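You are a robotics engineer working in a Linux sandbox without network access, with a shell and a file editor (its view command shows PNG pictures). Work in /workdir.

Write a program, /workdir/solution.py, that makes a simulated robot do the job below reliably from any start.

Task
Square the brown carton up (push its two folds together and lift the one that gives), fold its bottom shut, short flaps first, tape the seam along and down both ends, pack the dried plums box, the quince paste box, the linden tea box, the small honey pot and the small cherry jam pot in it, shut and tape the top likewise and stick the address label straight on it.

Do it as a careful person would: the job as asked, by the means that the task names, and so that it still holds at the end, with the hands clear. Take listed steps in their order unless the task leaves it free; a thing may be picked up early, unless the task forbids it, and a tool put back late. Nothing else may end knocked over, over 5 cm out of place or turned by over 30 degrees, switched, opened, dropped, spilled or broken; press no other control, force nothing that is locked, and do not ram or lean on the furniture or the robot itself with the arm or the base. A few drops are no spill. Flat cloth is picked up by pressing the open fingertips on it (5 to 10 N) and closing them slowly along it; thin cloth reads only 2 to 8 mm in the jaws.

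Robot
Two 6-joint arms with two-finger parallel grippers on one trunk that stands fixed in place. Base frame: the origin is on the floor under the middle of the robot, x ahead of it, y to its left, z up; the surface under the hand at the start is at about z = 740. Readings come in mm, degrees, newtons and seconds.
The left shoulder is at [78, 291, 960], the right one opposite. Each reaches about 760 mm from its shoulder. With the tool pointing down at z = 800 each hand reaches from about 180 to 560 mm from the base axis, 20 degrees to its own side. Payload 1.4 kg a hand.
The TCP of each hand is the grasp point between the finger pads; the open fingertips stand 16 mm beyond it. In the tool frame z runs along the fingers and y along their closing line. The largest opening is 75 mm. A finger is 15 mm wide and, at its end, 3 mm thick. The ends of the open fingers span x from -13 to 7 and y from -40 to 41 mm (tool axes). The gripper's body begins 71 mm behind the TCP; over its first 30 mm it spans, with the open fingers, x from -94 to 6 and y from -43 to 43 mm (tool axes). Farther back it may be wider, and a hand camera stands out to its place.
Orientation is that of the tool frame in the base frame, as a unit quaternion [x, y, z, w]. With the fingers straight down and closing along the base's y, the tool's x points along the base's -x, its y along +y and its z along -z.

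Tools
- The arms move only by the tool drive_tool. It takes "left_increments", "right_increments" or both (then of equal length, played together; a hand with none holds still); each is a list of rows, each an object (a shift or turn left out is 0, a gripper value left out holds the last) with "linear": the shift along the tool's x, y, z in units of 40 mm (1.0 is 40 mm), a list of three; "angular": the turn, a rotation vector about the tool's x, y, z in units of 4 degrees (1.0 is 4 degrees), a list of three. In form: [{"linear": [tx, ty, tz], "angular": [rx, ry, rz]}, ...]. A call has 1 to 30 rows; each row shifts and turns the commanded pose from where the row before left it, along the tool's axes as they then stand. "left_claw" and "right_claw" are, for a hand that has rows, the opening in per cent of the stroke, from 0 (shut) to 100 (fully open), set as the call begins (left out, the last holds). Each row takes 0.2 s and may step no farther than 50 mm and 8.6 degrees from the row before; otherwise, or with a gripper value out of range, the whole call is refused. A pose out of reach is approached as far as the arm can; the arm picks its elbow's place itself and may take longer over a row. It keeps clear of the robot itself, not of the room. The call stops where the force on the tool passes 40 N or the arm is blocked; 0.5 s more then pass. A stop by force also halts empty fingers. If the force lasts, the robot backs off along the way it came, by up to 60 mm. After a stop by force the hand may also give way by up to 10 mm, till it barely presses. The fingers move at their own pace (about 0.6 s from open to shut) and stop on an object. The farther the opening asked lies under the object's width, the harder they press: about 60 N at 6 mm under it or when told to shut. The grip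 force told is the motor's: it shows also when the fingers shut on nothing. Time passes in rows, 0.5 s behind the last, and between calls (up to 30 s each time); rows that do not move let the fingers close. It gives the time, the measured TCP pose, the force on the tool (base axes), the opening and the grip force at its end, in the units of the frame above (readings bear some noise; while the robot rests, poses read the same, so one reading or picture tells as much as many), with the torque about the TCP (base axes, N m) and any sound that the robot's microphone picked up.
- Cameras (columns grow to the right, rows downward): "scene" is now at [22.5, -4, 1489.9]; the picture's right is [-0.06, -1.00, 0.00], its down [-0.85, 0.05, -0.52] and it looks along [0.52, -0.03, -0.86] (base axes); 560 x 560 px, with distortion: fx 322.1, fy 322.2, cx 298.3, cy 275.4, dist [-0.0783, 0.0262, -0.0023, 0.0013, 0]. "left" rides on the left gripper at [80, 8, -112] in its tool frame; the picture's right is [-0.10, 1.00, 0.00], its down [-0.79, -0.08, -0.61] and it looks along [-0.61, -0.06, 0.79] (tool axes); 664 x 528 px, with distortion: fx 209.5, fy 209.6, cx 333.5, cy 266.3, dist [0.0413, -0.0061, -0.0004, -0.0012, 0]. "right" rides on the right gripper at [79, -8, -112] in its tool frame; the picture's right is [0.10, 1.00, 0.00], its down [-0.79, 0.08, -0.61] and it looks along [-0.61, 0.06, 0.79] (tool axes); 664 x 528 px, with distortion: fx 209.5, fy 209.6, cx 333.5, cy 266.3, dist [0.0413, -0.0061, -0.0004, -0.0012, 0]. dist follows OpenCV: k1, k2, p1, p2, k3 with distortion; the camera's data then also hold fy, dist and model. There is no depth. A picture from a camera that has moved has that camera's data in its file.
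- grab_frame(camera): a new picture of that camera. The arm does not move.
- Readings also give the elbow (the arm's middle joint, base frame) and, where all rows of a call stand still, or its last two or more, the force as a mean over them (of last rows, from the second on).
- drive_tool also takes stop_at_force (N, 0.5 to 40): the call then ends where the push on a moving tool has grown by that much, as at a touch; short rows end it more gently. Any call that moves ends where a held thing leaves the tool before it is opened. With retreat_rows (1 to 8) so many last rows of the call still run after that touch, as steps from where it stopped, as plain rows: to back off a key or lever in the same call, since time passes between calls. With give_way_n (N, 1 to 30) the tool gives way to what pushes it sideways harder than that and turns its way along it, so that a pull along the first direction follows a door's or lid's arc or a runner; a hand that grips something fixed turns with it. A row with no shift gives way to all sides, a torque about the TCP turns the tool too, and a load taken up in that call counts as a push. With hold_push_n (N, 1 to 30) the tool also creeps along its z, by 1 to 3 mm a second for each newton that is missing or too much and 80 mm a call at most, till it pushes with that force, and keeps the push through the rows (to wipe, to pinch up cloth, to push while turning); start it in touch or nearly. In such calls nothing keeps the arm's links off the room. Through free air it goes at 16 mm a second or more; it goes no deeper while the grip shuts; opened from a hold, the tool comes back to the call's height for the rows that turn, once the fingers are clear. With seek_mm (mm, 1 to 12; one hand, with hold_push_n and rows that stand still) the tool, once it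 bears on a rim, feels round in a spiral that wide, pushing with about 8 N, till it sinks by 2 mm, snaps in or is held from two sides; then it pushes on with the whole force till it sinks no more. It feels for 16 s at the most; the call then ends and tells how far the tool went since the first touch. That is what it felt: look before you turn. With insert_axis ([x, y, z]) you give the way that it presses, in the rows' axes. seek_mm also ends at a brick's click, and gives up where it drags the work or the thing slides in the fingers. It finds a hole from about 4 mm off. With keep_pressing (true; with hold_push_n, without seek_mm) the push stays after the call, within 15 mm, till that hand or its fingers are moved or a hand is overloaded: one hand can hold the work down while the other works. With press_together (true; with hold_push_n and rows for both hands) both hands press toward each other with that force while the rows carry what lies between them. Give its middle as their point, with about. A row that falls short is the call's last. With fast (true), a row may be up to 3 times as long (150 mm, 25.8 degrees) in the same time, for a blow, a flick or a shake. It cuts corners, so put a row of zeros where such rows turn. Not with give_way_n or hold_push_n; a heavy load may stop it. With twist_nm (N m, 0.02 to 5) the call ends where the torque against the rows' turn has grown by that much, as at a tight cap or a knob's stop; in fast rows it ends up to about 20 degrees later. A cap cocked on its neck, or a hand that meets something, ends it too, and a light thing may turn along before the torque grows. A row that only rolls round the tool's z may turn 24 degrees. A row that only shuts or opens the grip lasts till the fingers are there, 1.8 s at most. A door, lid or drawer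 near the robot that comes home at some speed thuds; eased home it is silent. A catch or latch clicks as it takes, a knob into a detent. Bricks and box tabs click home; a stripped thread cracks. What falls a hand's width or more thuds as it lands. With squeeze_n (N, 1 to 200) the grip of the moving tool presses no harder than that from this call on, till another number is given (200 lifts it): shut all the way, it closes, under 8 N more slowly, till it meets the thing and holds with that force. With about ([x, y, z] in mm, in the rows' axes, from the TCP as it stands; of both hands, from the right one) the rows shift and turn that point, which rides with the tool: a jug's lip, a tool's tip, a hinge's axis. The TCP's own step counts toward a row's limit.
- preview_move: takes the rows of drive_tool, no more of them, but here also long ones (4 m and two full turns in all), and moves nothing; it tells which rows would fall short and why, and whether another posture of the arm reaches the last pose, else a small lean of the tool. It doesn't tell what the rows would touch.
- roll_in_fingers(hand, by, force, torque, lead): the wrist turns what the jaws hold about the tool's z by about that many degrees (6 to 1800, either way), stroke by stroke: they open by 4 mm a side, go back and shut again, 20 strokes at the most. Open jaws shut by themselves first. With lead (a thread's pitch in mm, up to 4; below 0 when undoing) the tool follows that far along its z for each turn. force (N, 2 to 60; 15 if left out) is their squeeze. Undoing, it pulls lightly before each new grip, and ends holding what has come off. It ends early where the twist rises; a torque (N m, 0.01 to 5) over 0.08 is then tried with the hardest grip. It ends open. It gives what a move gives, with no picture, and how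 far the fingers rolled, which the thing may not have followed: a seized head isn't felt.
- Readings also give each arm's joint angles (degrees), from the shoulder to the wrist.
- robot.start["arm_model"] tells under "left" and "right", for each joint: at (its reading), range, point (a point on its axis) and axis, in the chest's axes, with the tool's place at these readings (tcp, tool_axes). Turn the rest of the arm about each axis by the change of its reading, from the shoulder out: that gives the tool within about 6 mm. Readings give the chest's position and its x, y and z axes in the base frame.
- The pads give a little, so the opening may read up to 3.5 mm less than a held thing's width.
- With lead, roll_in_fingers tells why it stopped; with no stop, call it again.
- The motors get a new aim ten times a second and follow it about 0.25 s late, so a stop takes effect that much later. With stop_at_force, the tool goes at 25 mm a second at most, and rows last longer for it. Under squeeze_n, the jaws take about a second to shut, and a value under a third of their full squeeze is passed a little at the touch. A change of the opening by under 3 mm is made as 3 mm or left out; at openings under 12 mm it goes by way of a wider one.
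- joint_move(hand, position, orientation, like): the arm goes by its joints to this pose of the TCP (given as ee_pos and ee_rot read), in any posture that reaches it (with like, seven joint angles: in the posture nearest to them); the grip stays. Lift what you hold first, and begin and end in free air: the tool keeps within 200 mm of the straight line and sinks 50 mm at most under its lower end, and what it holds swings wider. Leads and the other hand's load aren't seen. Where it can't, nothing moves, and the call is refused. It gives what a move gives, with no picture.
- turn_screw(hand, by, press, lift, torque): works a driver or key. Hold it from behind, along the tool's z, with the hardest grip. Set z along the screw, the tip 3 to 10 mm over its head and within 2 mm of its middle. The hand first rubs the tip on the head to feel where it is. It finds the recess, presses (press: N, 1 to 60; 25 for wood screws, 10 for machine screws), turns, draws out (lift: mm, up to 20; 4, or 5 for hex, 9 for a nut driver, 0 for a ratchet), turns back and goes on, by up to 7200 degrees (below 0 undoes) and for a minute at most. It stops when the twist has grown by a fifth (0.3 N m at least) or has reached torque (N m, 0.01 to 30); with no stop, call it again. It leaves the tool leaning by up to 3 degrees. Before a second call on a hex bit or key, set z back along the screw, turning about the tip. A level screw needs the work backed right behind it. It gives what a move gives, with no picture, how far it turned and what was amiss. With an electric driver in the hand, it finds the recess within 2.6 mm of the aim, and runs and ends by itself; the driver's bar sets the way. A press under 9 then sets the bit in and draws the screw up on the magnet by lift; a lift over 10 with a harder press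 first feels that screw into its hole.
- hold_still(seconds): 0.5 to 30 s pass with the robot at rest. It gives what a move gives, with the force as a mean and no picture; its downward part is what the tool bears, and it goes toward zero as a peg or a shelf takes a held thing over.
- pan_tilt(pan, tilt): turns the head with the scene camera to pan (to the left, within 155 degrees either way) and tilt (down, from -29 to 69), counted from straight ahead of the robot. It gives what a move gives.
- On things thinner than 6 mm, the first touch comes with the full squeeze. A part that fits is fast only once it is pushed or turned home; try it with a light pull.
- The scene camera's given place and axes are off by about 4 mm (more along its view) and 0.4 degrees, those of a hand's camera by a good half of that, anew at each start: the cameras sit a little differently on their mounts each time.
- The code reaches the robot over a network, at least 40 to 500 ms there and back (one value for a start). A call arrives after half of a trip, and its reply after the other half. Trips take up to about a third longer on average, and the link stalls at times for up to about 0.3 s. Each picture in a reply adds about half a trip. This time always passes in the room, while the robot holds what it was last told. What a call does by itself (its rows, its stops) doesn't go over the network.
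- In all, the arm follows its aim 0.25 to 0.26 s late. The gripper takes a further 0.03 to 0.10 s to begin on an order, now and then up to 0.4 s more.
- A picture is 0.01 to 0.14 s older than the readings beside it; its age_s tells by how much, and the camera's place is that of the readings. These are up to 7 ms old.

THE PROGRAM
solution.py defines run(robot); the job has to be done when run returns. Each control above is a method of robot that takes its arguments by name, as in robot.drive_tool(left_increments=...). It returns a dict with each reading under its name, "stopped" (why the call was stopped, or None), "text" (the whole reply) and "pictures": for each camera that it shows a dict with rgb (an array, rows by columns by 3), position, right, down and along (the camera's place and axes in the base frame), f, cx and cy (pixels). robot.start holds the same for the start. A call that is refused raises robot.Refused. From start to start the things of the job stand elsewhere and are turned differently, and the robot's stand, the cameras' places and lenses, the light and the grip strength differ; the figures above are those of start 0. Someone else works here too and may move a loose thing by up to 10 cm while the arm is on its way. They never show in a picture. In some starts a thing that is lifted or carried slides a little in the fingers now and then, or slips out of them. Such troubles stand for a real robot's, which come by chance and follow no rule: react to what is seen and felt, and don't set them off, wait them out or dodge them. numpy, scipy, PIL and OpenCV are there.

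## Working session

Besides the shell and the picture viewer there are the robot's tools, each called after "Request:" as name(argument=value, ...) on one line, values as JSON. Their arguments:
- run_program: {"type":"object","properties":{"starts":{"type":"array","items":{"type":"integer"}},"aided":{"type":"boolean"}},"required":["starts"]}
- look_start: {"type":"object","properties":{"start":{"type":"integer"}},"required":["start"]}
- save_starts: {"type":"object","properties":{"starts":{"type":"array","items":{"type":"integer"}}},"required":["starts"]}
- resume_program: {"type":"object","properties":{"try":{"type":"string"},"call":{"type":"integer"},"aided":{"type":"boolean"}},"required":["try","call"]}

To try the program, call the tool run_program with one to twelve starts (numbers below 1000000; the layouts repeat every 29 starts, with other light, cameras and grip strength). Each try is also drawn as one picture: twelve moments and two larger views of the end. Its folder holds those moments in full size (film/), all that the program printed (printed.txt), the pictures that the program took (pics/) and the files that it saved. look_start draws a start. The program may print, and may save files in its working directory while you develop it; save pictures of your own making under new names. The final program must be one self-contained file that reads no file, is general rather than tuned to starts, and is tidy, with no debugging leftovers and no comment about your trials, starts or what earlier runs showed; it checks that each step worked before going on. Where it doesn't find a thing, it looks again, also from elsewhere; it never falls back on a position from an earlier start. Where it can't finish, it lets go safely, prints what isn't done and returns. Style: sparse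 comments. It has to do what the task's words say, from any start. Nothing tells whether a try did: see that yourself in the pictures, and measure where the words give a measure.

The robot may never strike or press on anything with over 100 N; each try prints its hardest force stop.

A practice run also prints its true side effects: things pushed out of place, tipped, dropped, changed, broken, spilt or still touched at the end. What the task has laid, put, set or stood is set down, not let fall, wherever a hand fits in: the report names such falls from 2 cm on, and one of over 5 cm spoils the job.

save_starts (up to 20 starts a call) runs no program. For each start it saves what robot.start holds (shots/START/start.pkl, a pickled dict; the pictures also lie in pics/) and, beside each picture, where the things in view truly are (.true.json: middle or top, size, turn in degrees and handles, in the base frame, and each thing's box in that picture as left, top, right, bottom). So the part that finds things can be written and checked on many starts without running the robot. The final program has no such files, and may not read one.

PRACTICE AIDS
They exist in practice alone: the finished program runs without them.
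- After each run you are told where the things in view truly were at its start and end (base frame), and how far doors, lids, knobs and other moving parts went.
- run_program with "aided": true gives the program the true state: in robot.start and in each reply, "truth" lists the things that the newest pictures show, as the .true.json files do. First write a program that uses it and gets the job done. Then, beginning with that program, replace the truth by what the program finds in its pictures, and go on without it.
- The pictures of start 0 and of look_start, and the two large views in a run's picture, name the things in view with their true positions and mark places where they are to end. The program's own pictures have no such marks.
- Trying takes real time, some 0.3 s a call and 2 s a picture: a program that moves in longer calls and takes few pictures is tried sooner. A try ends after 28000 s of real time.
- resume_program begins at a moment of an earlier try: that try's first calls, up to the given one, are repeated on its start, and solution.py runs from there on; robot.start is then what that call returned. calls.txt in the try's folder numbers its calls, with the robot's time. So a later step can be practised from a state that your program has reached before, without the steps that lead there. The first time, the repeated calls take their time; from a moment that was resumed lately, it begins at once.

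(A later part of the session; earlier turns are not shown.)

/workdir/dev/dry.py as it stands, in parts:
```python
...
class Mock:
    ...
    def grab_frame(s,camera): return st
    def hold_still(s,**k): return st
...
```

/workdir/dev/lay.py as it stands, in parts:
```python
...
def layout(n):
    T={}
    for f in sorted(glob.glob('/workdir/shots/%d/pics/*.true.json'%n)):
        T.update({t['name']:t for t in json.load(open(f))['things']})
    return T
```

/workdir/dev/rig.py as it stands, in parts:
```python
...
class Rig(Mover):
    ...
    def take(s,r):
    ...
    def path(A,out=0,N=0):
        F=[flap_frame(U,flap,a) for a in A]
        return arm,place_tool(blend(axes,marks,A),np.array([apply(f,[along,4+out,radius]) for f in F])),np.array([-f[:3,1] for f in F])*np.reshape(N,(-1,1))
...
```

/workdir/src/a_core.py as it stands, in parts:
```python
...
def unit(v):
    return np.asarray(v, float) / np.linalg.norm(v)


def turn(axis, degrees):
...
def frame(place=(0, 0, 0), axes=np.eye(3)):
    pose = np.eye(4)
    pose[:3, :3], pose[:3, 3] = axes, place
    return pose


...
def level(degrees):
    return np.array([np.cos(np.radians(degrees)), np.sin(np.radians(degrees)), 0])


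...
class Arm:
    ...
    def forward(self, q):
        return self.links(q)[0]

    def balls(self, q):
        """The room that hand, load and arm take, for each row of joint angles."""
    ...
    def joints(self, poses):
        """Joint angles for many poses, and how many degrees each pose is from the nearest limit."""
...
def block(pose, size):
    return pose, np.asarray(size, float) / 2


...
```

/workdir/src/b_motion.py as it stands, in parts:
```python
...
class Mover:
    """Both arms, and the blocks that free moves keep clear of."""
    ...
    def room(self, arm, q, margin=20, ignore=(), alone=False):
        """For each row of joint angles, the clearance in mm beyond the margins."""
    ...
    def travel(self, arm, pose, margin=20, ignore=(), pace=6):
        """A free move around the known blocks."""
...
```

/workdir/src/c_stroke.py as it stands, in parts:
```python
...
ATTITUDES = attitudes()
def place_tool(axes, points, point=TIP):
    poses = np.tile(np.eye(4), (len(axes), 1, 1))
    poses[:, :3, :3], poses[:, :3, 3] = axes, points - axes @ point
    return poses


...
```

```bash
cd /workdir && cat dev/calfit.py dev/calmodel2.py dev/cam.py dev/view.py dev/lay.py dev/dry.py dev/mont.py dev/last.sh dev/tsearch.py; for r in 034 035 073 074; do echo "=== $r"; cat runs/${r}_start12/solution.py; done
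```

```text
import sys,pickle;sys.path.insert(0,'/workdir/dev')
from lib0 import *
from cam import *
from scipy.ndimage import map_coordinates
T=3.5
def flat_boxes():
    B=[]
    def panel(y0,z0,y1,z1,hw,fl):
        d=np.array([0.,y1-y0,z1-z0]);L=np.linalg.norm(d);d/=L;A=np.c_[[1,0,0],d,np.cross([1,0,0],d)]
        c=np.array([440,(y0+y1)/2,(z0+z1)/2])
        B.append((c,A,np.array([hw,L/2,T/2])))
        for s in(-1,1): B.append((c+[s*(hw+fl/2),0,0],A,np.array([fl/2,L/2-3,T/2])))
    panel(-85,741.75,135,741.75,50.7,75.5);panel(-235,751,-15,751,50.7,75.5)
    panel(-15,751,135,745.5,47.2,75.5);panel(-235,747,-85,741.75,47.2,75.5)
    return B
def hits(B,o,D,tmax):
    hit=np.zeros(len(D),bool)
    for c,A,h in B:
        oo=(o-c)@A;d=D@A;d=np.where(abs(d)<1e-9,1e-9,d);a=(-h-oo)/d;b=(h-oo)/d
        t0=np.minimum(a,b).max(1);t1=np.maximum(a,b).min(1);hit|=(t0<t1)&(t0<tmax)&(t1>0)
    return hit
def outline(B,o,step=8):
    P=[];Tn=[];N=[]
    for c,A,h in B:
        oo=(o-c)@A
        for k in range(3):
            i,j=(k+1)%3,(k+2)%3
            if h[k]<5: continue
            for si in(-1,1):
                for sj in(-1,1):
                    if (si*oo[i]>h[i])==(sj*oo[j]>h[j]): continue
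                    n=int(2*h[k]/step);t=(np.arange(n)+.5)/n*2-1;e=si*h[i]*A[:,i]+sj*h[j]*A[:,j]
                    p=c+e+np.outer(t*h[k],A[:,k]);m=np.cross(A[:,k],c+e-o);m/=np.linalg.norm(m);m*=np.sign(m@e)
                    P.append(p);Tn.append(np.tile(A[:,k],(n,1)));N.append(np.tile(m,(n,1)))
    P,Tn,N=map(np.vstack,(P,Tn,N))
    ok=~hits(B,o,P+N*.2-o,1e9)&~hits(B,o,P+N*4-o,1e9)&~hits(B,o,P+N*9-o,1e9)
    return P[ok],Tn[ok],N[ok]
def fit(c,B,pos,Rc,show=None):
    im=cv2.GaussianBlur(c['rgb'].astype('f4'),(0,0),.7)
    br=(im[...,0]-im[...,1])/(im[...,0]+im[...,1]+10); lum=im.mean(2)
    for rad in(50,40,30,20,12,8,5,4,3,3):
        P,Tn,N=outline(B,pos);kind=np.zeros(len(P))
        if rad<=8:
            s=np.r_[np.arange(322,382,6),np.arange(498,558,6)];S=np.c_[s,np.full(len(s),-15.),np.full(len(s),752.)]
            P=np.r_[P,S];Tn=np.r_[Tn,np.tile([1,0,0],(len(s),1))];N=np.r_[N,np.tile([0,1,0],(len(s),1))];kind=np.r_[kind,np.ones(len(s))]
        uv,z=project(c,P,pos,Rc);t=project(c,P+Tn,pos,Rc)[0]-uv;n=np.c_[-t[:,1],t[:,0]];n/=np.linalg.norm(n,axis=1,keepdims=True)+1e-9
        n*=np.sign(((project(c,P+N,pos,Rc)[0]-uv)*n).sum(1))[:,None]
        s=np.arange(-rad-3,rad+3.01,.5);Q=uv[:,None]+s[:,None]*n[:,None]
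        pr=map_coordinates(br,[Q[...,1],Q[...,0]],order=1,cval=np.nan);pl=map_coordinates(lum,[Q[...,1],Q[...,0]],order=1,cval=np.nan)
        g=pr[:,4:-8]-pr[:,8:-4];ok=(pr[:,:-12]>.06)&(pr[:,12:]<-.03);g=np.where(ok,g,0)
        g2=(np.minimum(pl[:,:-12],pl[:,12:])*2-pl[:,5:-7]-pl[:,7:-5])/400;g=np.nan_to_num(np.where(kind[:,None]>0,g2,g))
        k=g.argmax(1);gm=g.max(1);w=np.clip(g-gm[:,None]*.6,0,None)*(abs(np.arange(g.shape[1])-k[:,None])<=4)
        d=(w*s[6:-6]).sum(1)/(w.sum(1)+1e-9);ok=(gm>.05)&(z>20)
        P,n,tg=P[ok],n[ok],(uv+n*d[:,None])[ok]
        for it in range(4):
            f=lambda x:((project(c,P,pos+x[:3],Rot.from_rotvec(x[3:]/200).as_matrix()@Rc)[0]-tg)*n).sum(1)
            r=f(np.zeros(6));Jm=np.stack([(f(e*.01)-r)/.01 for e in np.eye(6)],1);w=1/(1+(r/(rad/4))**2)
            H=Jm.T@(Jm*w[:,None]);x=-np.linalg.solve(H+np.diag([1,1,1,.1,.1,.1])*(rad/8)**2*.1,Jm.T@(w*r))
            pos=pos+x[:3];Rc=Rot.from_rotvec(x[3:]/200).as_matrix()@Rc
    return pos,Rc,np.sqrt(np.median(r**2)),len(P),H,(P,n,tg)
if __name__=='__main__':
  for run in sys.argv[1:]:
    st,log=pickle.load(open(run+'/cal.pkl','rb'));B=flat_boxes();out=[]
    for h,r,c,q in log:
        R0=np.c_[c['right'],c['down'],c['along']]
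        pos,Rc,e,n,H,obs=fit(c,B,c['position'],R0)
        c=dict(c);c.pop('rgb');out.append((h,r,c,pos,Rc,e,n,H,obs))
    pickle.dump((st,out),open(run+'/fit.pkl','wb'))
    for h,r,c,pos,Rc,e,n,H,obs in out[::6]:
        R0=np.c_[c['right'],c['down'],c['along']]
        print(h,pos-c['position'],np.degrees(Rot.from_matrix(Rc@R0.T).as_rotvec()),'%.2f'%e,n)
import sys,pickle;sys.path.insert(0,'/workdir/dev')
from lib0 import *
np.set_printoptions(precision=2)
def sk(v): return np.array([[0,-v[2],v[1]],[v[2],0,-v[0]],[-v[1],v[0],0]])
def data(run,h):
    st,out=pickle.load(open(run+'/fit.pkl','rb'));k=Kin(st,h);D=[]
    for hh,r,c,pos,Rc,e,n,H,obs in out:
        if hh!=h or e>.5 or n<45: continue
        q=q6(r,h);p,R,P,A=k.fk(q,True);R0=np.c_[c['right'],c['down'],c['along']];c0=c['position']
        y=np.r_[pos-c0,Rot.from_matrix(Rc@R0.T).as_rotvec()*200]
        Jc=np.vstack([np.cross(A,c0-P).T,A.T*200])*np.pi/180
        # link frames
        Rs=[np.eye(3)]
        for i in range(6): Rs.append(Rs[-1]@rv(k.ax[i],q[i]-[0,0,90,0,90,0][i]))
        ms=[(P[1]*.5+P[2]*.5,1.2,2),(P[2]*.5+P[3]*.5,1.,3),(P[4],.45,4),(P[5],.4,5),(p+R@[-40,0,-100],.75,6)]
        tau=np.array([sum(np.cross(x-P[i],[0,0,-9.81*m])@A[i] for x,m,l in ms if l>i)/1000 for i in range(6)])
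        D.append(dict(q=q,y=y,Jc=Jc,R=R,R0=R0,c0=c0,P=P,A=A,tau=tau,H=H,p=p))
    return D
def feats(d,opts):
    F=[];S=[]
    def add(M,s): F.append(M);S.extend(np.broadcast_to(s,M.shape[1]))
    Jc=d['Jc'];Z=np.zeros((3,3))
    add(Jc,5)
    if 'm' in opts: add(np.block([[d['R'],Z],[Z,d['R']*200*np.pi/180]]),[3,3,3,.3,.3,.3])
    if 'M' in opts: add(np.block([[d['R'],Z],[Z,d['R']*200*np.pi/180]]),[10,10,10,3,3,3])
    if 'b' in opts: add(np.block([[np.eye(3),-sk(d['c0']-[60,0,920])*np.pi/180],[Z,np.eye(3)*200*np.pi/180]]),[3,3,3,.5,.5,.5])
    if 'g' in opts: add(Jc*d['tau'],.5)
    if 's' in opts: add(Jc*np.tanh(d['tau']*10),.5)
    if 'l' in opts: add(Jc*np.radians(d['q']-[30,20,90,40,90,0]),1)
    if 'e' in opts: add(Jc*np.sin(np.radians(d['q'])),1);add(Jc*np.cos(np.radians(d['q'])),1)
    if 'E' in opts: add(Jc*np.sin(2*np.radians(d['q'])),1);add(Jc*np.cos(2*np.radians(d['q'])),1)
    if 'k' in opts:
        for i in range(5):
            v=d['P'][i+1]-d['P'][i];add(np.r_[v/np.linalg.norm(v),0,0,0][:,None],2)
    return np.hstack(F),np.array(S)
if __name__=='__main__':
 for run in sys.argv[1:]:
  for h in('left','right'):
    D=data(run,h);print(run,h)
    for opts in['','m','M','mb','mg','ms','ml','me','mE','mk','mbgl','mbgleE']:
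        Fs=[feats(d,opts) for d in D];S=Fs[0][1];F=np.vstack([f for f,_ in Fs]);y=np.hstack([d['y'] for d in D])
        x=np.linalg.solve(F.T@F+np.diag(.5/S**2),F.T@y);r=(y-F@x).reshape(-1,6)
        print('  %-8s'%opts,'res pos %.2f rot %.2f'%(np.sqrt((r[:,:3]**2).sum(1).mean()),np.sqrt((r[:,3:]**2).sum(1).mean())/3.49),x if opts in('','m','ml','mg') else '')
import numpy as np, cv2
def project(c,X,pos=None,Rc=None):
    pos=c['position'] if pos is None else pos
    Rc=np.c_[c['right'],c['down'],c['along']] if Rc is None else Rc
    v=(np.asarray(X,float)-pos)@Rc; z=np.maximum(v[...,2],1e-3); x=v[...,0]/z;y=v[...,1]/z
    k1,k2,p1,p2,k3=c['dist']; r2=np.minimum(x*x+y*y,5.5); d=1+r2*(k1+r2*(k2+r2*k3))
    return np.stack([c['f']*(x*d+2*p1*x*y+p2*(r2+2*x*x))+c['cx'],c['fy']*(y*d+p1*(r2+2*y*y)+2*p2*x*y)+c['cy']],-1),v[...,2]
def ortho(c,x0,x1,y0,y1,z,res=1,pos=None,Rc=None):
    X,Y=np.meshgrid(np.arange(x1,x0,-res),np.arange(y1,y0,-res),indexing='ij')
    uv,d=project(c,np.stack([X,Y,np.full_like(X,z,dtype=float)],-1),pos,Rc); uv[d<1]=-9
    return cv2.remap(c['rgb'],uv[...,0].astype('f4'),uv[...,1].astype('f4'),cv2.INTER_CUBIC)
import sys; sys.path[:0]=['/workdir/src','/workdir/dev']
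from a_core import *
from cam import project
import pickle
from PIL import Image, ImageDraw
def plane(c,T,F,u0,u1,v0,v1,res=.25,grid=10,w=0):
    """orthophoto of plane F (u right, v up)"""
    U,V=np.meshgrid(np.arange(u0,u1,res),np.arange(v1,v0,-res))
    uv,d=project(c,apply(F,np.stack([U,V,U*0+w],-1)),T[:3,3],T[:3,:3]); uv[d<1]=-9
    im=Image.fromarray(cv2.remap(c['rgb'],uv[...,0].astype('f4'),uv[...,1].astype('f4'),cv2.INTER_CUBIC));D=ImageDraw.Draw(im)
    for u in range(int(np.ceil(u0/grid)*grid),u1,grid):
        D.text(((u-u0)/res-6,0),str(u),fill=(255,255,0))
        for v in range(int(np.ceil(v0/grid)*grid),v1,grid):
            D.ellipse([(u-u0)/res-1,(v1-v)/res-1,(u-u0)/res+1,(v1-v)/res+1],fill=(0,255,255))
            if u<u0+grid: D.text((0,(v1-v)/res-5),str(v),fill=(255,255,0))
    return np.array(im)
import json,glob,pickle
def layout(n):
    T={}
    for f in sorted(glob.glob('/workdir/shots/%d/pics/*.true.json'%n)):
        T.update({t['name']:t for t in json.load(open(f))['things']})
    return T
"""dry run of solution.py: python3 dev/dry.py RUN CALL  (or START -)"""
import sys,os,pickle,glob,re,json; sys.path[:0]=['/workdir/src','/workdir/dev','/workdir']
os.makedirs('/tmp/dry',exist_ok=True); os.chdir('/tmp/dry')
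from rig import *
run,call=sys.argv[1:3]; n=12 if call!='-' else run
st=pickle.load(open('/workdir/shots/%s/start.pkl'%n,'rb'))
truth=json.load(open('/workdir/shots/%s/pics/000_scene.true.json'%n))['things']; rec=None
if call!='-':
    d=glob.glob('/workdir/runs/%03d_*'%int(run))[0]
    l=[l for l in open(d+'/calls.txt') if re.match(r'\s*%s\b'%call,l)][0]; t=float(re.findall(r'[\d.]+',l)[1])
    recs=pickle.load(open(d+'/state.pkl','rb')); rec=min(recs[::-1],key=lambda r:abs(r[0]-t))
    if abs(rec[0]-t)>.06: print('NO STATE at',l.strip(),'nearest',rec[0])
    if 'blocks' in pickle.loads(rec[2])[1]: truth=[]
    else: truth=[t for t in truth if 'gun' not in t['name']]
st['truth']=truth
class Mock:
    start=st
    class Refused(Exception): pass
    def grab_frame(s,camera): return st
    def hold_still(s,**k): return st
    def drive_tool(s,**k): return dict(st,stopped=None,text='')
    preview_move=joint_move=drive_tool; pan_tilt=hold_still
Rig.dry=[rec]
import solution
try: solution.run(Mock()); print('dry ok')
except Trouble as e:
    import traceback; fr=traceback.extract_tb(e.__traceback__); print('TROUBLE',e,[(os.path.basename(f.filename),f.lineno) for f in fr[1:]])
    tb=e.__traceback__
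    while tb.tb_next: tb=tb.tb_next
    L=tb.tb_frame.f_locals
    for k in('poses','pose'):
        if k in L and 'arm' in L:
            p=np.reshape(L[k],(-1,4,4)); q,r=L['arm'].joints(p); print('row',r.argmin(),'of',len(r),'q',q[r.argmin()],'at',p[r.argmin()][:3,3]); break
import sys
from PIL import Image, ImageDraw
def mont(files,out,cols=3,crop=None,scale=1.0):
    ims=[Image.open(f).convert('RGB') for f in files]
    if crop: ims=[i.crop(crop) for i in ims]
    if scale!=1: ims=[i.resize((int(i.width*scale),int(i.height*scale)),Image.LANCZOS) for i in ims]
    w=max(i.width for i in ims);h=max(i.height for i in ims);cols=min(cols,len(ims))
    W=Image.new('RGB',(w*cols,h*((len(ims)+cols-1)//cols)))
    for k,(i,f) in enumerate(zip(ims,files)):
        ImageDraw.Draw(i).text((3,3),f.split('/')[-1][:-4],fill=(255,255,0))
        W.paste(i,((k%cols)*w,(k//cols)*h))
    W.save(out)
if __name__=='__main__':
    import argparse
    a=argparse.ArgumentParser();a.add_argument('f',nargs='+');a.add_argument('-c',type=int,default=3);a.add_argument('-s',type=float,default=1);a.add_argument('-b');a.add_argument('-o',default='/workdir/dev/m.png')
    a=a.parse_args();mont(a.f,a.o,a.c,tuple(map(int,a.b.split(','))) if a.b else None,a.s)
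#!/bin/bash
# usage: last.sh 'sed-selection of scene pics' [cols] [crop] [scale]
cd /workdir; R=$(ls -d runs/* | tail -1); echo $R; cut -c1-200 $R/log.txt | tail -n ${N:-60}; tail -5 $R/printed.txt
python3 dev/mont.py $(ls -v $R/pics/*${C:-scene}.png | grep -v 000_ | sed -n "${1:-p}") -c ${2:-3} -s ${4:-1.3} -b ${3:-170,80,450,320}
import sys,os,pickle,json; sys.path[:0]=['/workdir/src','/workdir/dev']; os.chdir('/tmp/dry')
from rig import *
st=pickle.load(open('/workdir/shots/12/start.pkl','rb'))
class Mock: start=st
Rig.dry=[None]; b=Rig(Mock()); b.blocks={'table':b.blocks['table']}
CORN=np.array(list(itertools.product((-113.5,113.5),(-78,78),(-52,126))))
def stages(B,axis,spin,goal,corn=CORN):
    M0=frame(apply(B,[0,0,8]),turn(Z,heading(axis))); pts=apply(inverse(M0)@B,corn); h0=heading(axis)
    def at(t,lift=0):
        R=turn(Z,h0+t*goal[2])@turn(X,spin*t)
        return frame([*(M0[:2,3]+t*(np.array(goal[:2])-M0[:2,3])),740-(pts@R[2]).min()+lift],R)
    return at,pts[:,0].max(),at(1)@inverse(M0)@B
def score(B,axis,two,spin,goal):
    at,half,B2=stages(B,axis,spin,goal); one=b.other(two)
    slab=lambda M:[block(M,[2*half,360,360])]
    holds=np.array([frame([half,0,0],turn(X,ph)@turn(Y,90-cone)@DOWN@turn(Z,fl))@frame([-(6 if fl==0 else -8),0,-14.5]) for ph in range(-180,180,10) for cone in(10,20,30,40,50) for fl in(0,180)])
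    two.width=74; one.width=0
    s,_,H=best_hold(b,[two],holds,[(at(0),25,[])]+[(at(t,8),0,slab(at(t,8))) for t in(0,.25,.5,.75,1)]+[(at(1),25,[])],point=np.array([0,0,15.]),excuse=48)
    if s<3: return s,None,B2
    try: axes,sc=plan_stroke(b,one,[(apply(at(t),[-half,0,0]),slab(at(t))) for t in(0,.5,1)])
    except Trouble: sc=np.array([-99])
    return s,sc,B2
if __name__=='__main__':
  B=frame([468,-112,866],turn(Z,139)@turn(X,180))
  for nm,two,ax in(('short R2',b.right,level(-131)),('short L2',b.left,level(49)),('long L2',b.left,level(139)),('long R2',b.right,level(-41))):
    for spin in(90,-90):
        for goal in((450,-60,0),(450,-60,20),(450,-50,-20)):
            s,sc,B2=score(B,ax,two,spin,goal); print(nm,spin,goal,'%.0f'%s,sc)
=== 034
import sys; sys.path.insert(0,'/workdir/dev')
from rig import *
def pinch(M,bend,yaw=20,back=0,y=-20,d=26):
    H=M@frame([-50.5,y,76],turn(Y,bend))
    return H@frame([-d,0,0],pointing(level(yaw),-Z))@frame([0,0,-back])
def run(robot):
    b=Rig(robot); L,R=b.left,b.right
    M=mframe(b.box()); T=pinch(M,22); T[:3,3]=pinch(M,0)[:3,3]+[0,0,10]
    b.travel(L,P(330,330,1000,10,20))
    b.grip(R,74); b.travel(R,T@frame([0,0,-75])); b.slide(R,T); b.settle(R)
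    b.box()
    b.push((R,line(T,pinch(M,22),4)),right_claw=0); b.rep(R); b.box()
    M2=frame([385,-100,866],turn(Z,10)@turn(Y,90))
    ts=np.linspace(0,1,17)[1:]
    def at(t):
        m=nudge(M,gap(M,M2)*t); th=np.radians(90*t); m[2,3]=740+126*np.sin(th)+77*np.cos(th)+12*np.sin(np.pi*t)+45*t; return m
    b.push((R,[pinch(at(t),22-36*t) for t in ts]),rest=0)
    for i in range(7):
        B=b.box(); b.wait(.5); log('   tcp in box',apply(inverse(B),R.pose[:3,3]),(inverse(B)@R.pose)[:3,2]*100,R.width,b.reply['right_finger_force'])
    b.look('right')
=== 035
import sys; sys.path.insert(0,'/workdir/dev')
from rig import *
def run(robot):
    b=Rig(robot); L,R=b.left,b.right
    B=b.box(); H=inverse(B)@R.goal
    B1=frame([-92,10,0])@swing(B[:3,3],Z,12)@B
    b.slide(R,frame([0,0,12])@B@H,frame([0,0,12])@B1@H,frame([0,0,-3])@B1@H,mm=8); B=b.box(guess=B1); H=inverse(B)@R.goal
    edge=apply(B,[0,76.5,126]); hinge=np.array([0,-76.5,-50.5]); rest=np.degrees(np.arccos(-B[2,2])); log(rest)
    ax=-B[:3,0]
    b.push((R,[swing(edge,ax,rest*t)@B@swing(hinge,X,(rest-4)*t)@H for t in np.linspace(0,1,12)[1:]])); b.rep(R); b.box(guess=swing(edge,ax,rest)@B)
    b.grip(R,30); b.box()
    b.slide(R,R.goal@frame([0,0,-65])); b.box(); b.travel(R,P(330,-350,1020,10,30)); b.box(); b.wait(.5)
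=== 073
import sys; sys.path.insert(0,'/workdir/dev')
from rig import *
def run(robot):
    b=Rig(robot); L,R=b.left,b.right
    U=uframe(b.box()); t=b.truth.get('address label',dict(centre=[556,243,815],yaw=-90))
    F=frame(t['centre'],turn(Z,t['yaw']+90))@frame([-57,0,0])
    b.blocks.pop('label feeder',None); b.blocks['feeder']=[block(F@frame([83,0,-38]),[120,120,74])]
    H=frame([14,0,0],turn(Y,25)@pointing(X,Z))@frame([1,0,-15]); T=F@H
    b.grip(L,24); b.travel(L,frame([-35,0,0])@T,margin=10); b.settle(L); b.slide(L,T,mm=5); b.settle(L); b.rep(L)
    b.travel(R,viewpose(b,R,np.array([540,20,900.]),[510,243,835]))
    def see():
        for c in('right','left'):
            b.look(c)
            if 'address label' in b.truth: t=b.truth['address label']; log(c,{k:v for k,v in t.items() if k not in('box','name','size')})
        b.rep(L)
    see(); b.grip(L,0); see()
    b.slide(L,frame([-5,0,20])@T,mm=3); see()
    b.slide(L,frame([-10,0,50])@T,mm=4); see()
    b.slide(L,frame([-20,0,110])@T,mm=5); see(); b.wait(.5)
=== 074
import sys; sys.path.insert(0,'/workdir/dev')
from rig import *
def run(robot):
    b=Rig(robot); L,R=b.left,b.right
    home(b,R); U=uframe(b.box()); W=U@frame([0,-33,52.3],turn(Z,180))   # x = along the label, away from the hand
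    def see(cams=('left',)):
        for c in cams:
            b.look(c)
            if 'address label' in b.truth: t=b.truth['address label']; log(c,apply(inverse(W),t['centre']),'yaw',wrap(t['yaw']+90-heading(W[:3,0]),180),t['tilt'],t['foot_top_z'])
        log('   tip',apply(inverse(W),apply(L.pose,[-1,0,15])))
    def at(h,dip=32): return W@frame([57-np.sqrt(96**2-min(h,66)**2),0,h],turn(Y,dip)@pointing(X,Z))@frame([1,0,-15])
    L.load=np.array([[-1+x,-12,70,30.] for x in(-15,15)])
    b.travel(L,at(100),margin=8); b.settle(L); L.load=np.zeros((0,4)); see(('scene','left'))
    b.slide(L,at(66),mm=4); b.settle(L); see()
    b.slide(L,at(55),at(45),at(35),mm=4); see()
    b.slide(L,at(25),at(15),at(6),mm=4); b.settle(L); see(('scene','left')); L.busy=True
    b.grip(R,0); pts=[[s,y,52.3] for s,y in((-10,-33),)]
    T=steady_pose(b,R,U,L.balls(L.aim),pts,lean=40)
    b.travel(R,frame([0,0,30])@T,margin=5); b.settle(R); b.slide(R,T,mm=5); b.push((R,[T]*4,np.outer([2,4,6,8],-Z))); see(('scene','left'))
    b.grip(L,10); see(); b.slide(L,W@frame([-30,0,4])@inverse(W)@at(6),mm=3); see(); b.slide(L,W@frame([-60,0,40])@inverse(W)@at(6)); see(('scene','left'))
    b.push((R,[T]*4,np.outer([6,4,2,0],-Z))); b.slide(R,frame([0,0,30])@T); home(b,R); see(('scene','left')); b.wait(.5)
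```

```bash
cd /workdir && python3 - <<'E'
import sys; sys.path.insert(0,'dev')
from mont import mont
from PIL import Image, ImageDraw
import glob
ims=[]
for n in [0,3,5,8,11,13,15,20]:
    i=Image.open('shots/%d/pics/000_scene.png'%n).convert('RGB').crop((0,0,560,420)); ImageDraw.Draw(i).text((3,3),str(n),fill=(255,255,0)); ims.append(i.resize((467,350),Image.LANCZOS))
W=Image.new('RGB',(467*4,700))
for k,i in enumerate(ims): W.paste(i,((k%4)*467,(k//4)*350))
W.save('dev/m.png')
E
cat shots/12/pics/000_scene.true.json | python3 -c "
import json,sys
d=json.load(sys.stdin)
for t in d['things']: print(t)
print([k for k in d])"
```

```text
{'name': 'brown carton', 'centre': [440.0, 25.0, 742.0], 'size': [220.0, 101.0, 4.0], 'yaw': -90.0, 'tilt': 0, 'foot_top_z': [740.0, 743.0]}
{'name': 'dried plums box', 'centre': [327.0, 244.0, 758.0], 'size': [85.0, 52.0, 36.0], 'yaw': 77.0, 'tilt': 0, 'foot_top_z': [740.0, 776.0], 'box': [191, 263, 227, 289]}
{'name': 'brown carton inside', 'top': [395.0, 25.0, 818.0], 'size': [208.0, 138.0], 'yaw': -90.0}
{'name': 'quince paste box', 'centre': [357.0, 420.0, 754.0], 'size': [75.0, 48.0, 28.0], 'yaw': -6.0, 'tilt': 0, 'foot_top_z': [740.0, 768.0], 'box': [140, 256, 165, 283]}
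{'name': 'linden tea box', 'centre': [530.0, 435.0, 760.0], 'size': [75.0, 50.0, 40.0], 'yaw': -176.0, 'tilt': 0, 'foot_top_z': [740.0, 780.0], 'box': [145, 206, 162, 234]}
{'name': 'small honey pot', 'centre': [483.0, -488.0, 761.0], 'size': [52.0, 52.0, 43.0], 'yaw': 83.0, 'tilt': 0, 'foot_top_z': [740.0, 783.0], 'box': [433, 211, 454, 232]}
{'name': 'small cherry jam pot', 'centre': [563.0, -473.0, 761.0], 'size': [52.0, 52.0, 43.0], 'yaw': 130.0, 'tilt': 0, 'foot_top_z': [740.0, 783.0], 'box': [423, 192, 443, 211]}
{'name': 'address label', 'centre': [550.0, 240.0, 815.0], 'size': [76.0, 114.0, 0.0], 'yaw': -90.0, 'tilt': 0, 'foot_top_z': [814.0, 816.0], 'box': [213, 202, 219, 217]}
{'name': 'red tape gun', 'centre': [456.0, -341.0, 769.0], 'size': [307.0, 125.0, 58.0], 'yaw': 2.0, 'tilt': 0, 'foot_top_z': [740.0, 798.0], 'handles': [[363.0, -362.0, 769.0]], 'box': [376, 183, 423, 276]}
{'name': 'brown carton left bottom flap', 'centre': [355.0, 60.0, 748.0], 'handles': [[325.0, 36.0, 749.0]], 'moves': 'turns', 'axis': [0.0, -1.0, 0.03], 'pivot': [393.0, 60.0, 748.0], 'now': 0.0, 'shut_open': [90.0, 0.0], 'box': [248, 254, 297, 279]}
{'name': 'brown carton front bottom flap', 'centre': [351.0, 25.0, 742.0], 'handles': [[321.0, 61.0, 742.0]], 'moves': 'turns', 'axis': [0.0, 1.0, 0.0], 'pivot': [389.0, 25.0, 742.0], 'now': 0.0, 'shut_open': [90.0, 0.0], 'box': [249, 255, 321, 281]}
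{'name': 'brown carton left wall', 'centre': [440.0, 60.0, 748.0], 'moves': 'turns', 'axis': [-1.0, 0.0, 0.0], 'pivot': [440.0, -15.0, 749.0], 'now': 2.0, 'shut_open': [90.0, 0.0], 'box': [248, 227, 297, 256]}
{'name': 'brown carton right bottom flap', 'centre': [355.0, -160.0, 744.0], 'handles': [[325.0, -136.0, 744.0]], 'moves': 'turns', 'axis': [0.0, 1.0, -0.03], 'pivot': [393.0, -160.0, 744.0], 'now': -0.0, 'shut_open': [90.0, 0.0]}
{'name': 'brown carton left top flap', 'centre': [525.0, 60.0, 748.0], 'handles': [[555.0, 60.0, 748.0]], 'moves': 'turns', 'axis': [0.0, 1.0, -0.03], 'pivot': [487.0, 60.0, 748.0], 'now': 0.0, 'shut_open': [90.0, 0.0], 'box': [250, 208, 295, 229]}
{'name': 'brown carton back bottom flap', 'centre': [351.0, -125.0, 751.0], 'handles': [[321.0, -161.0, 751.0]], 'moves': 'turns', 'axis': [0.0, -1.0, 0.0], 'pivot': [389.0, -125.0, 751.0], 'now': 0.0, 'shut_open': [90.0, 0.0], 'box': [298, 252, 372, 278]}
{'name': 'label feeder', 'centre': [576.0, 240.0, 777.0], 'size': [120.0, 118.0, 75.0], 'yaw': -90.0, 'tilt': 0, 'foot_top_z': [740.0, 815.0], 'box': [206, 179, 237, 222]}
['time_s', 'things']
```

View /workdir/dev/m.png

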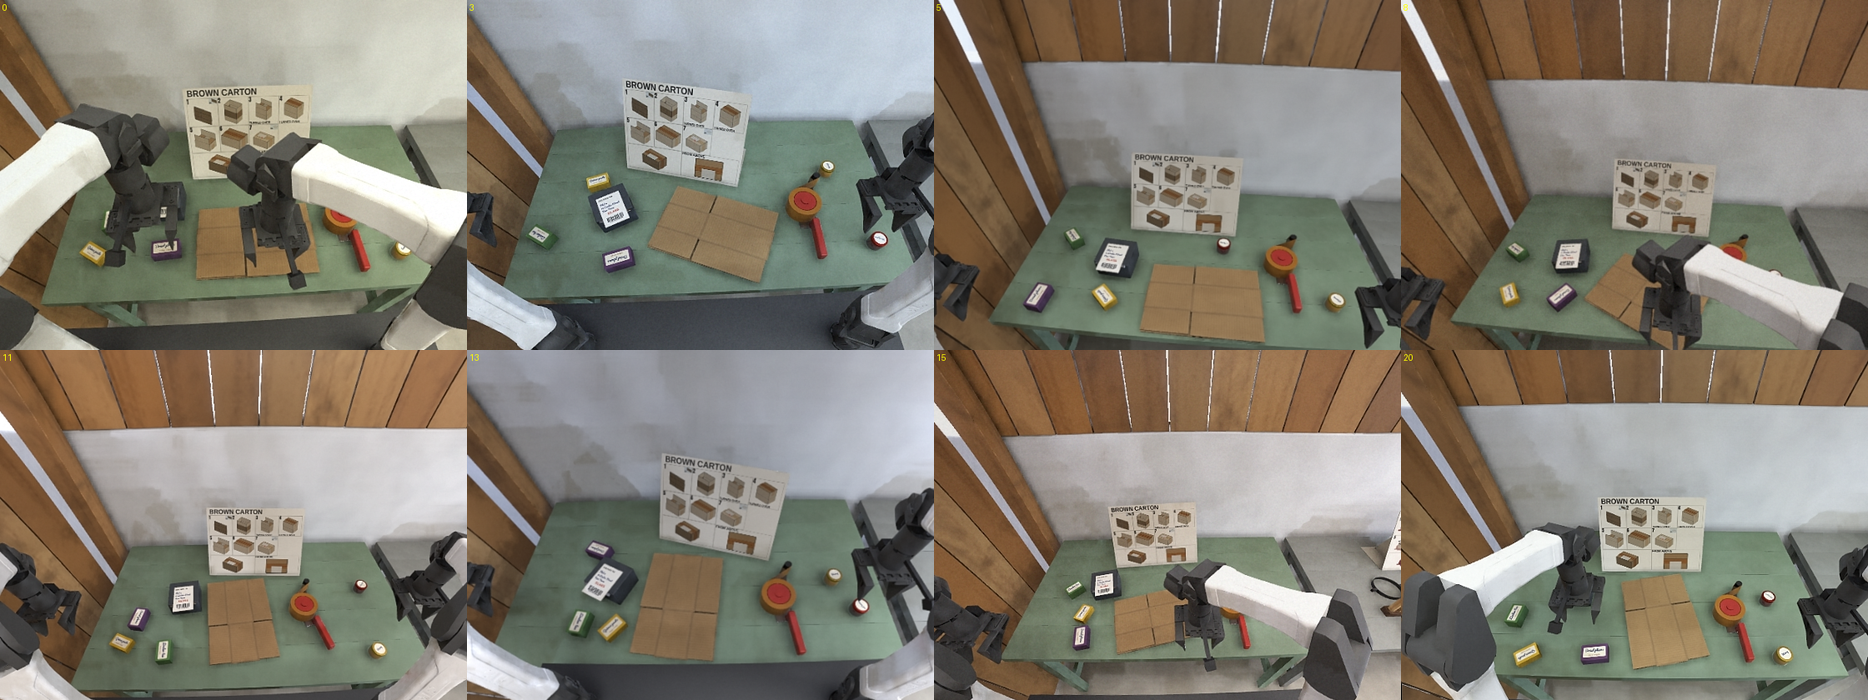

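```bash
cd /workdir && python3 - <<'E'
import sys,pickle; sys.path[:0]=['dev','src']
import numpy as np
from lay import layout
np.set_printoptions(precision=0,suppress=True,linewidth=200)
for n in range(29):
    s=pickle.load(open('shots/%d/start.pkl'%n,'rb')); T=layout(n)
    c=T.get('brown carton'); g=T.get('red tape gun'); f=T.get('label feeder'); l=T.get('leaflet')
    f2=lambda t:'(%4.0f %4.0f %4.0f)'%(*t['centre'][:2],t['yaw']) if t else '      -         '
    print('%2d'%n,'L',np.array(s['left_ee_pos']),'j1 %3.0f'%s['left_joint angles'][0],'R',np.array(s['right_ee_pos']),'j1 %3.0f'%s['right_joint angles'][0],'C',f2(c),'G',f2(g),'F',f2(f),'Lf',f2(l), l['size'] if l else '')
print([k for k in s]); print(s['head pan, tilt'] if 'head pan, tilt' in s else '')
E
for r in 019 020 021 026; do echo "=== $r"; cat runs/${r}_start12/solution.py; done
```

```text
 0 L [ 286.  173. 1020.] j1  25 R [261. -76. 981.] j1  43 C       -          G       -          F ( 576  240  -90) Lf       -          
 1 L [277. 570. 954.] j1 -46 R [266. -56. 954.] j1  44 C ( 524  113 -123) G ( 512 -224   -5) F       -          Lf       -          
 2 L [284. 568. 956.] j1 -45 R [268. -44. 954.] j1  46 C ( 433   69  -90) G       -          F       -          Lf       -          
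 3 L [282. 567. 956.] j1 -45 R [ 287. -426.  952.] j1 -25 C ( 440   54 -112) G ( 444 -322   -1) F ( 488  312  -65) Lf       -          
 4 L [329. 220. 976.] j1  15 R [264. -58. 954.] j1  44 C ( 359   86  -60) G       -          F ( 454  309  -87) Lf       -          
 5 L [274. 574. 956.] j1 -46 R [ 288. -417.  950.] j1 -23 C ( 498   47  -92) G ( 614 -301   -2) F       -          Lf       -          
 6 L [ 260.  470. 1020.] j1 -35 R [ 330. -516.  956.] j1 -34 C ( 463   11  -97) G ( 520 -357   13) F ( 550  290 -102) Lf       -          
 7 L [292. 162. 985.] j1  27 R [ 288. -424.  951.] j1 -24 C       -          G ( 439 -263    0) F ( 530  268  -93) Lf       -          
 8 L [ 218.  511. 1006.] j1 -46 R [270. -26. 954.] j1  47 C       -          G       -          F       -          Lf       -          
 9 L [ 240.  489. 1016.] j1 -40 R [ 280. -433.  984.] j1 -26 C ( 434   42  -89) G ( 482 -301    4) F       -          Lf       -          
10 L [272. 447. 979.] j1 -30 R [ 252. -481.  985.] j1 -37 C ( 435  -42  -72) G ( 427 -371   -5) F ( 454  263  -59) Lf       -          
11 L [317. 531. 954.] j1 -38 R [ 333. -514.  955.] j1 -34 C       -          G ( 467 -266   13) F ( 552  230  -83) Lf       -          
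12 L [ 287.  171. 1017.] j1  25 R [ 278. -442.  952.] j1 -28 C ( 440   25  -90) G ( 456 -341    2) F ( 576  240  -90) Lf       -          
13 L [261. 585. 955.] j1 -49 R [ 294. -405.  951.] j1 -21 C ( 315  115   -6) G ( 354 -221    6) F ( 450  336 -117) Lf       -          
14 L [ 244.  485. 1021.] j1 -39 R [ 313. -106.  954.] j1  33 C ( 466   81  -87) G ( 491 -248    2) F       -          Lf       -          
15 L [212. 514. 996.] j1 -47 R [266. -61. 954.] j1  44 C       -          G ( 484 -238    0) F       -          Lf       -          
16 L [238. 489. 992.] j1 -40 R [270. -47. 979.] j1  45 C ( 498   72  -78) G       -          F       -          Lf       -          
17 L [340. 197. 978.] j1  17 R [ 273. -446.  951.] j1 -29 C ( 359   65  -75) G ( 451 -272   15) F ( 565  250  -99) Lf       -          
18 L [379. 220. 953.] j1  13 R [ 355. -479.  953.] j1 -28 C ( 430   60  -80) G ( 455 -268   -3) F ( 512  300  -52) Lf       -          
19 L [312. 536. 956.] j1 -38 R [ 337. -509.  956.] j1 -33 C ( 454   14 -103) G ( 495 -351    0) F ( 595  251  -59) Lf       -          
20 L [345. 192. 954.] j1  18 R [ 277. -444.  951.] j1 -29 C       -          G ( 455 -291    2) F ( 576  290  -90) Lf       -          
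21 L [258. 587. 957.] j1 -50 R [ 296. -403.  950.] j1 -20 C ( 402   90  -58) G ( 469 -224   -6) F ( 526  323  -89) Lf       -          
22 L [217. 512. 979.] j1 -46 R [269. -20. 954.] j1  48 C ( 424  102  -79) G ( 430 -245    0) F       -          Lf       -          
23 L [300. 551. 957.] j1 -41 R [ 279. -441. 1000.] j1 -28 C ( 460   13  -84) G ( 438 -329    1) F       -          Lf       -          
24 L [ 295.  266. 1026.] j1   7 R [268. -29. 954.] j1  47 C       -          G ( 533 -229    8) F       -          Lf       -          
25 L [ 252.  476. 1000.] j1 -36 R [ 273. -449.  951.] j1 -30 C ( 340   53  -68) G ( 424 -285   -2) F ( 580  298  -92) Lf       -          
26 L [209. 514. 980.] j1 -48 R [ 297. -398.  950.] j1 -19 C ( 478   82 -118) G ( 500 -253  -16) F       -          Lf       -          
27 L [312. 535. 954.] j1 -38 R [ 335. -512.  955.] j1 -33 C ( 435  -19  -87) G ( 433 -343    3) F ( 548  246 -122) Lf       -          
28 L [246. 488. 997.] j1 -39 R [ 278. -440.  951.] j1 -28 C ( 402   63  -59) G ( 412 -305   -6) F ( 563  277  -85) Lf       -          
['stopped', 'text', 'time', 'left_ee_pos', 'left_ee_rot', 'left_ft_force', 'left_moment', 'left_gripper_width', 'left_finger_force', 'left_joint angles', 'left_elbow', 'right_ee_pos', 'right_ee_rot', 'right_ft_force', 'right_moment', 'right_gripper_width', 'right_finger_force', 'right_joint angles', 'right_elbow', 'chest position', 'chest axes', 'head pan, tilt', 'pictures', 'arm_model']
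[-4.6, 62.1]
=== 019
import sys; sys.path.insert(0,'/workdir/dev')
from steps import *
def run(robot):
    b=Rig(robot); b.quiet=True
    at={'right':apply(inverse(BACK),ROLLER)}
    def to(p,th,out,F=0,mm=8,look=False):
        b.push(R=line(b.right.goal,gunpose(p,th,out,BACK),mm),FR=-Z*F,at=at,rest=4)
        log(b.n,'   roller',th,F,apply(b.right.pose,at['right']),b.force('right'))
        if look: b.look('left')
    for p,q,th,out in(([420,-100],[480,-160],0,-135),([440,-200],[440,-120],0,-180),([440,-120],[440,-200],20,-180),([440,-120],[440,-200],-40,-180)):
        to([*p,790],th,out); to([*p,763],th,out); to([*p,763],th,out,10); to([*q,763],th,out,10); to([*q,790],th,out,look=True)
=== 020
import sys; sys.path.insert(0,'/workdir/dev')
from steps import *
def run(robot):
    b=Rig(robot); b.quiet=True
    pickgun(b,gframe(b))
    park(b,frame([335,-430,769],turn(Z,-100)))
    K=kframe(b)
    drag(b,'left',K,frame([-40,-60,0])@K)
    K=kfrom(box(b)); b.mem['K']=K
    square(b,K)
    a0=60
    for a in (90,105,115):
        sqgo(b,K,np.arange(a0+2,a+.1,2)); box(b); b.rep('right'); a0=a-24
        b.push(R=[sqR(K,x,(a-x)*.3) for x in np.arange(a,a0,-2)],FR=0); box(b)
    b.push(R=line(b.right.goal,frame([0,-60,40])@b.right.goal,10)); box(b)
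    robot.hold_still(seconds=20); box(b)
=== 021
import sys; sys.path.insert(0,'/workdir/dev')
from steps import *
def run(robot):
    b=Rig(robot); b.quiet=True
    K=frame([440,25,740])
    drag(b,'left',K,frame([-40,-60,0])@K)
    K=kfrom(box(b)); b.mem['K']=K
    square(b,K)
    a0=60
    for a in (90,105,115):
        sqgo(b,K,np.arange(a0+2,a+.1,2)); box(b); b.rep('right'); a0=a-24
        b.push(R=[sqR(K,x,(a-x)*.3) for x in np.arange(a,a0,-2)],FR=0); box(b)
    b.push(R=line(b.right.goal,frame([0,-60,40])@b.right.goal,10)); box(b)
    robot.hold_still(seconds=20); box(b)
=== 026
import sys; sys.path.insert(0,'/workdir/dev')
from steps import *
def oR(K,a,d=128,out=0):
    t=np.radians(a); u=np.array([0,-np.cos(t),np.sin(t)]); n=np.array([0,-np.sin(t),-np.cos(t)])
    R=turn(X,np.interp(a,[90,110,150,175],[18,35,25,10]))@turn(Y,-20)@DOWN
    return K@tip(frame(np.array([0,-110,2])+u*d+n*(2+out),R)), K[:3,:3]@u, K[:3,:3]@n
def run(robot):
    b=Rig(robot); b.quiet=True; K=b.mem['K']
    sqgo(b,K,np.arange(62,90.1,2)); box(b); b.rep('right')
    log(b.right.pose[:3,3],sqR(K,90)[:3,3],oR(K,90)[0][:3,3])
    def F(a,f): T,u,n=oR(K,a); return -n*np.interp(a,[90,175],[3.3,5.5])-u*f
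    R=line(sqR(K,90),oR(K,90)[0],5,4); b.push([sqL(K,90)]*len(R),R,-Z*4-F(90,0),F(90,0)); box(b)
    A=np.arange(92,128.1,2); FF=np.array([F(a,np.interp(a,[92,128],[0,2.5])) for a in A])
    b.push([sqL(K,a) for a in A],[oR(K,a)[0] for a in A],-Z*4-FF*[1,1,0]*.7,FF); box(b); b.rep('right')
    b.push(L=line(b.left.goal,frame([0,60,50])@b.left.goal,10),FL=0); b.go('left',P(350,260,960,-10,20)); box(b)
    for a0,a1 in((130,150),(152,174)):
        A=np.arange(a0,a1+.1,2); b.push(R=[oR(K,a)[0] for a in A],FR=[F(a,np.interp(a,[128,175],[2.5,0])) for a in A]); box(b); b.rep('right')
    for a0,a1 in((174,130),(130,100),(100,70)):
        b.push(R=[oR(K,x,out=3)[0] for x in np.arange(a0,a1-.1,-2)],FR=0); box(b)
    b.push(R=line(b.right.goal,frame([0,-60,20])@b.right.goal,10)); box(b)
    b.take(robot.hold_still(seconds=20)); box(b)
```

```bash
cd /workdir && cat > solution.py <<'E'
import sys,pickle,time; sys.path[:0]=['/workdir/src','/workdir/dev']
from c_stroke import *
def views(b,arm,target,count=9):
    """diverse looks at a place on the table"""
    dice=np.random.default_rng(1)
    axes=ATTITUDES[(ATTITUDES[:,2,2]<-.6)]; axes=axes[dice.integers(len(axes),size=4000)]
    sight=axes@arm.lens[:3,:3]@unit([0,-.45,1])
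    eye=target+dice.normal(size=(4000,3))*[30,50,0]-sight*dice.uniform(260,400,(4000,1))
    poses=place_tool(axes,eye,arm.lens[:3,3]); q,reach=arm.joints(poses)
    ok=(reach>8)&(sight[:,2]<-.65)&(poses[:,2,3]>860); q=q[ok]; q=q[b.room(arm,q,30)>0]
    scaled=q/[20,20,25,25,20,50]; pick=[np.abs(scaled-scaled.mean(0)).sum(1).argmin()]
    while len(pick)<count: pick.append(np.linalg.norm(scaled[:,None]-scaled[pick],axis=-1).min(1).argmax())
    left=list(q[pick]); at=arm.aim; out=[]
    while left:
        at=left.pop(int(np.argmin([np.abs(x-at).max() for x in left]))); out.append(at)
    return out
def run(robot):
    t0=time.time(); b=Mover(robot); shots=[]
    b.blocks['things']=[block(frame([500,0,780]),[700,1400,80])]
    b.blocks['leaflet']=[block(frame([560,0,740],turn(Y,35))@frame([50,0,170]),[100,900,340])]
    def look(c):
        g=robot.grab_frame(camera=c); shots.append((c,g['pictures'][c],{h:(a.read_q,a.read_pose,a.width) for h,a in b.arms.items()},g.get('truth'))); return {t['name']:t for t in g.get('truth') or []}
    park=lambda a:b.travel(a,np.array([-60,-10,85,a.limits[3,1]-8,90,0.]))
    for a in b.arms.values(): park(a)
    b.take(robot.pan_tilt(pan=0,tilt=56)); T=look('scene'); t1=time.time()
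    c=T.get('brown carton'); target=np.array(c['centre'])-level(c['yaw']+180)*75 if c else np.array([430,-30,742.])
    for a in b.arms.values():
        for q in views(b,a,target): b.travel(a,q,pace=8); b.take(robot.hold_still(seconds=.5)); look(a.side)
        park(a)
    st=dict(robot.start); st.pop('truth',None)
    pickle.dump((st,shots),open('survey.pkl','wb')); print('%.0f %.0f'%(t1-t0,time.time()-t0))
E
python3 - <<'E'
import sys,pickle; sys.path[:0]=['/workdir/src','/workdir']
from c_stroke import *
np.set_printoptions(precision=0,suppress=True,linewidth=200)
st=pickle.load(open('/workdir/shots/12/start.pkl','rb'))
class M: start=st
b=Mover(M()); import solution
b.blocks['things']=[block(frame([500,0,780]),[700,1400,80])]
b.blocks['leaflet']=[block(frame([560,0,740],turn(Y,35))@frame([50,0,170]),[100,900,340])]
for a in b.arms.values():
    q=np.array([-60,-10,85,a.limits[3,1]-8,90,0.]); print(a.forward(q)[:3,3],a.forward(q)[:3,2]*100,b.room(a,[q]),a.balls(q)[0][:,1].max()); a.aim=q
for q in solution.views(b,b.left,np.array([440,-50,742.])): print(q,b.left.forward(q)[:3,3])
E
```

```text
[ 193.  530. 1107.] [ 23.  39. -89.] [66.] 596.5898374620501
[ 193. -530. 1107.] [ 23. -39. -89.] [66.] -264.08751301044055
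[ 40.  61.  35.  76.  67. -78.] [451. -56. 881.]
[   2.   21.   88.   69.   54. -102.] [440. 222. 947.]
[ 73.  62.  42.  72. 126. -63.] [ 327. -137.  892.]
[40. 23. 84. 49. 94.  9.] [396.  25. 948.]
[ 64.  44.  57.  70. 125.  91.] [ 330. -117.  933.]
[ 57. -16. 129.  40. 114.  96.] [253.  52. 960.]
[ 19. -20. 163.  -7.  68. 103.] [289. 111. 903.]
[  5.  39.  83.  74.  44. 103.] [438. 116. 930.]
[ 70.   5. 140.  -6. 118. -76.] [293.   9. 896.]
```

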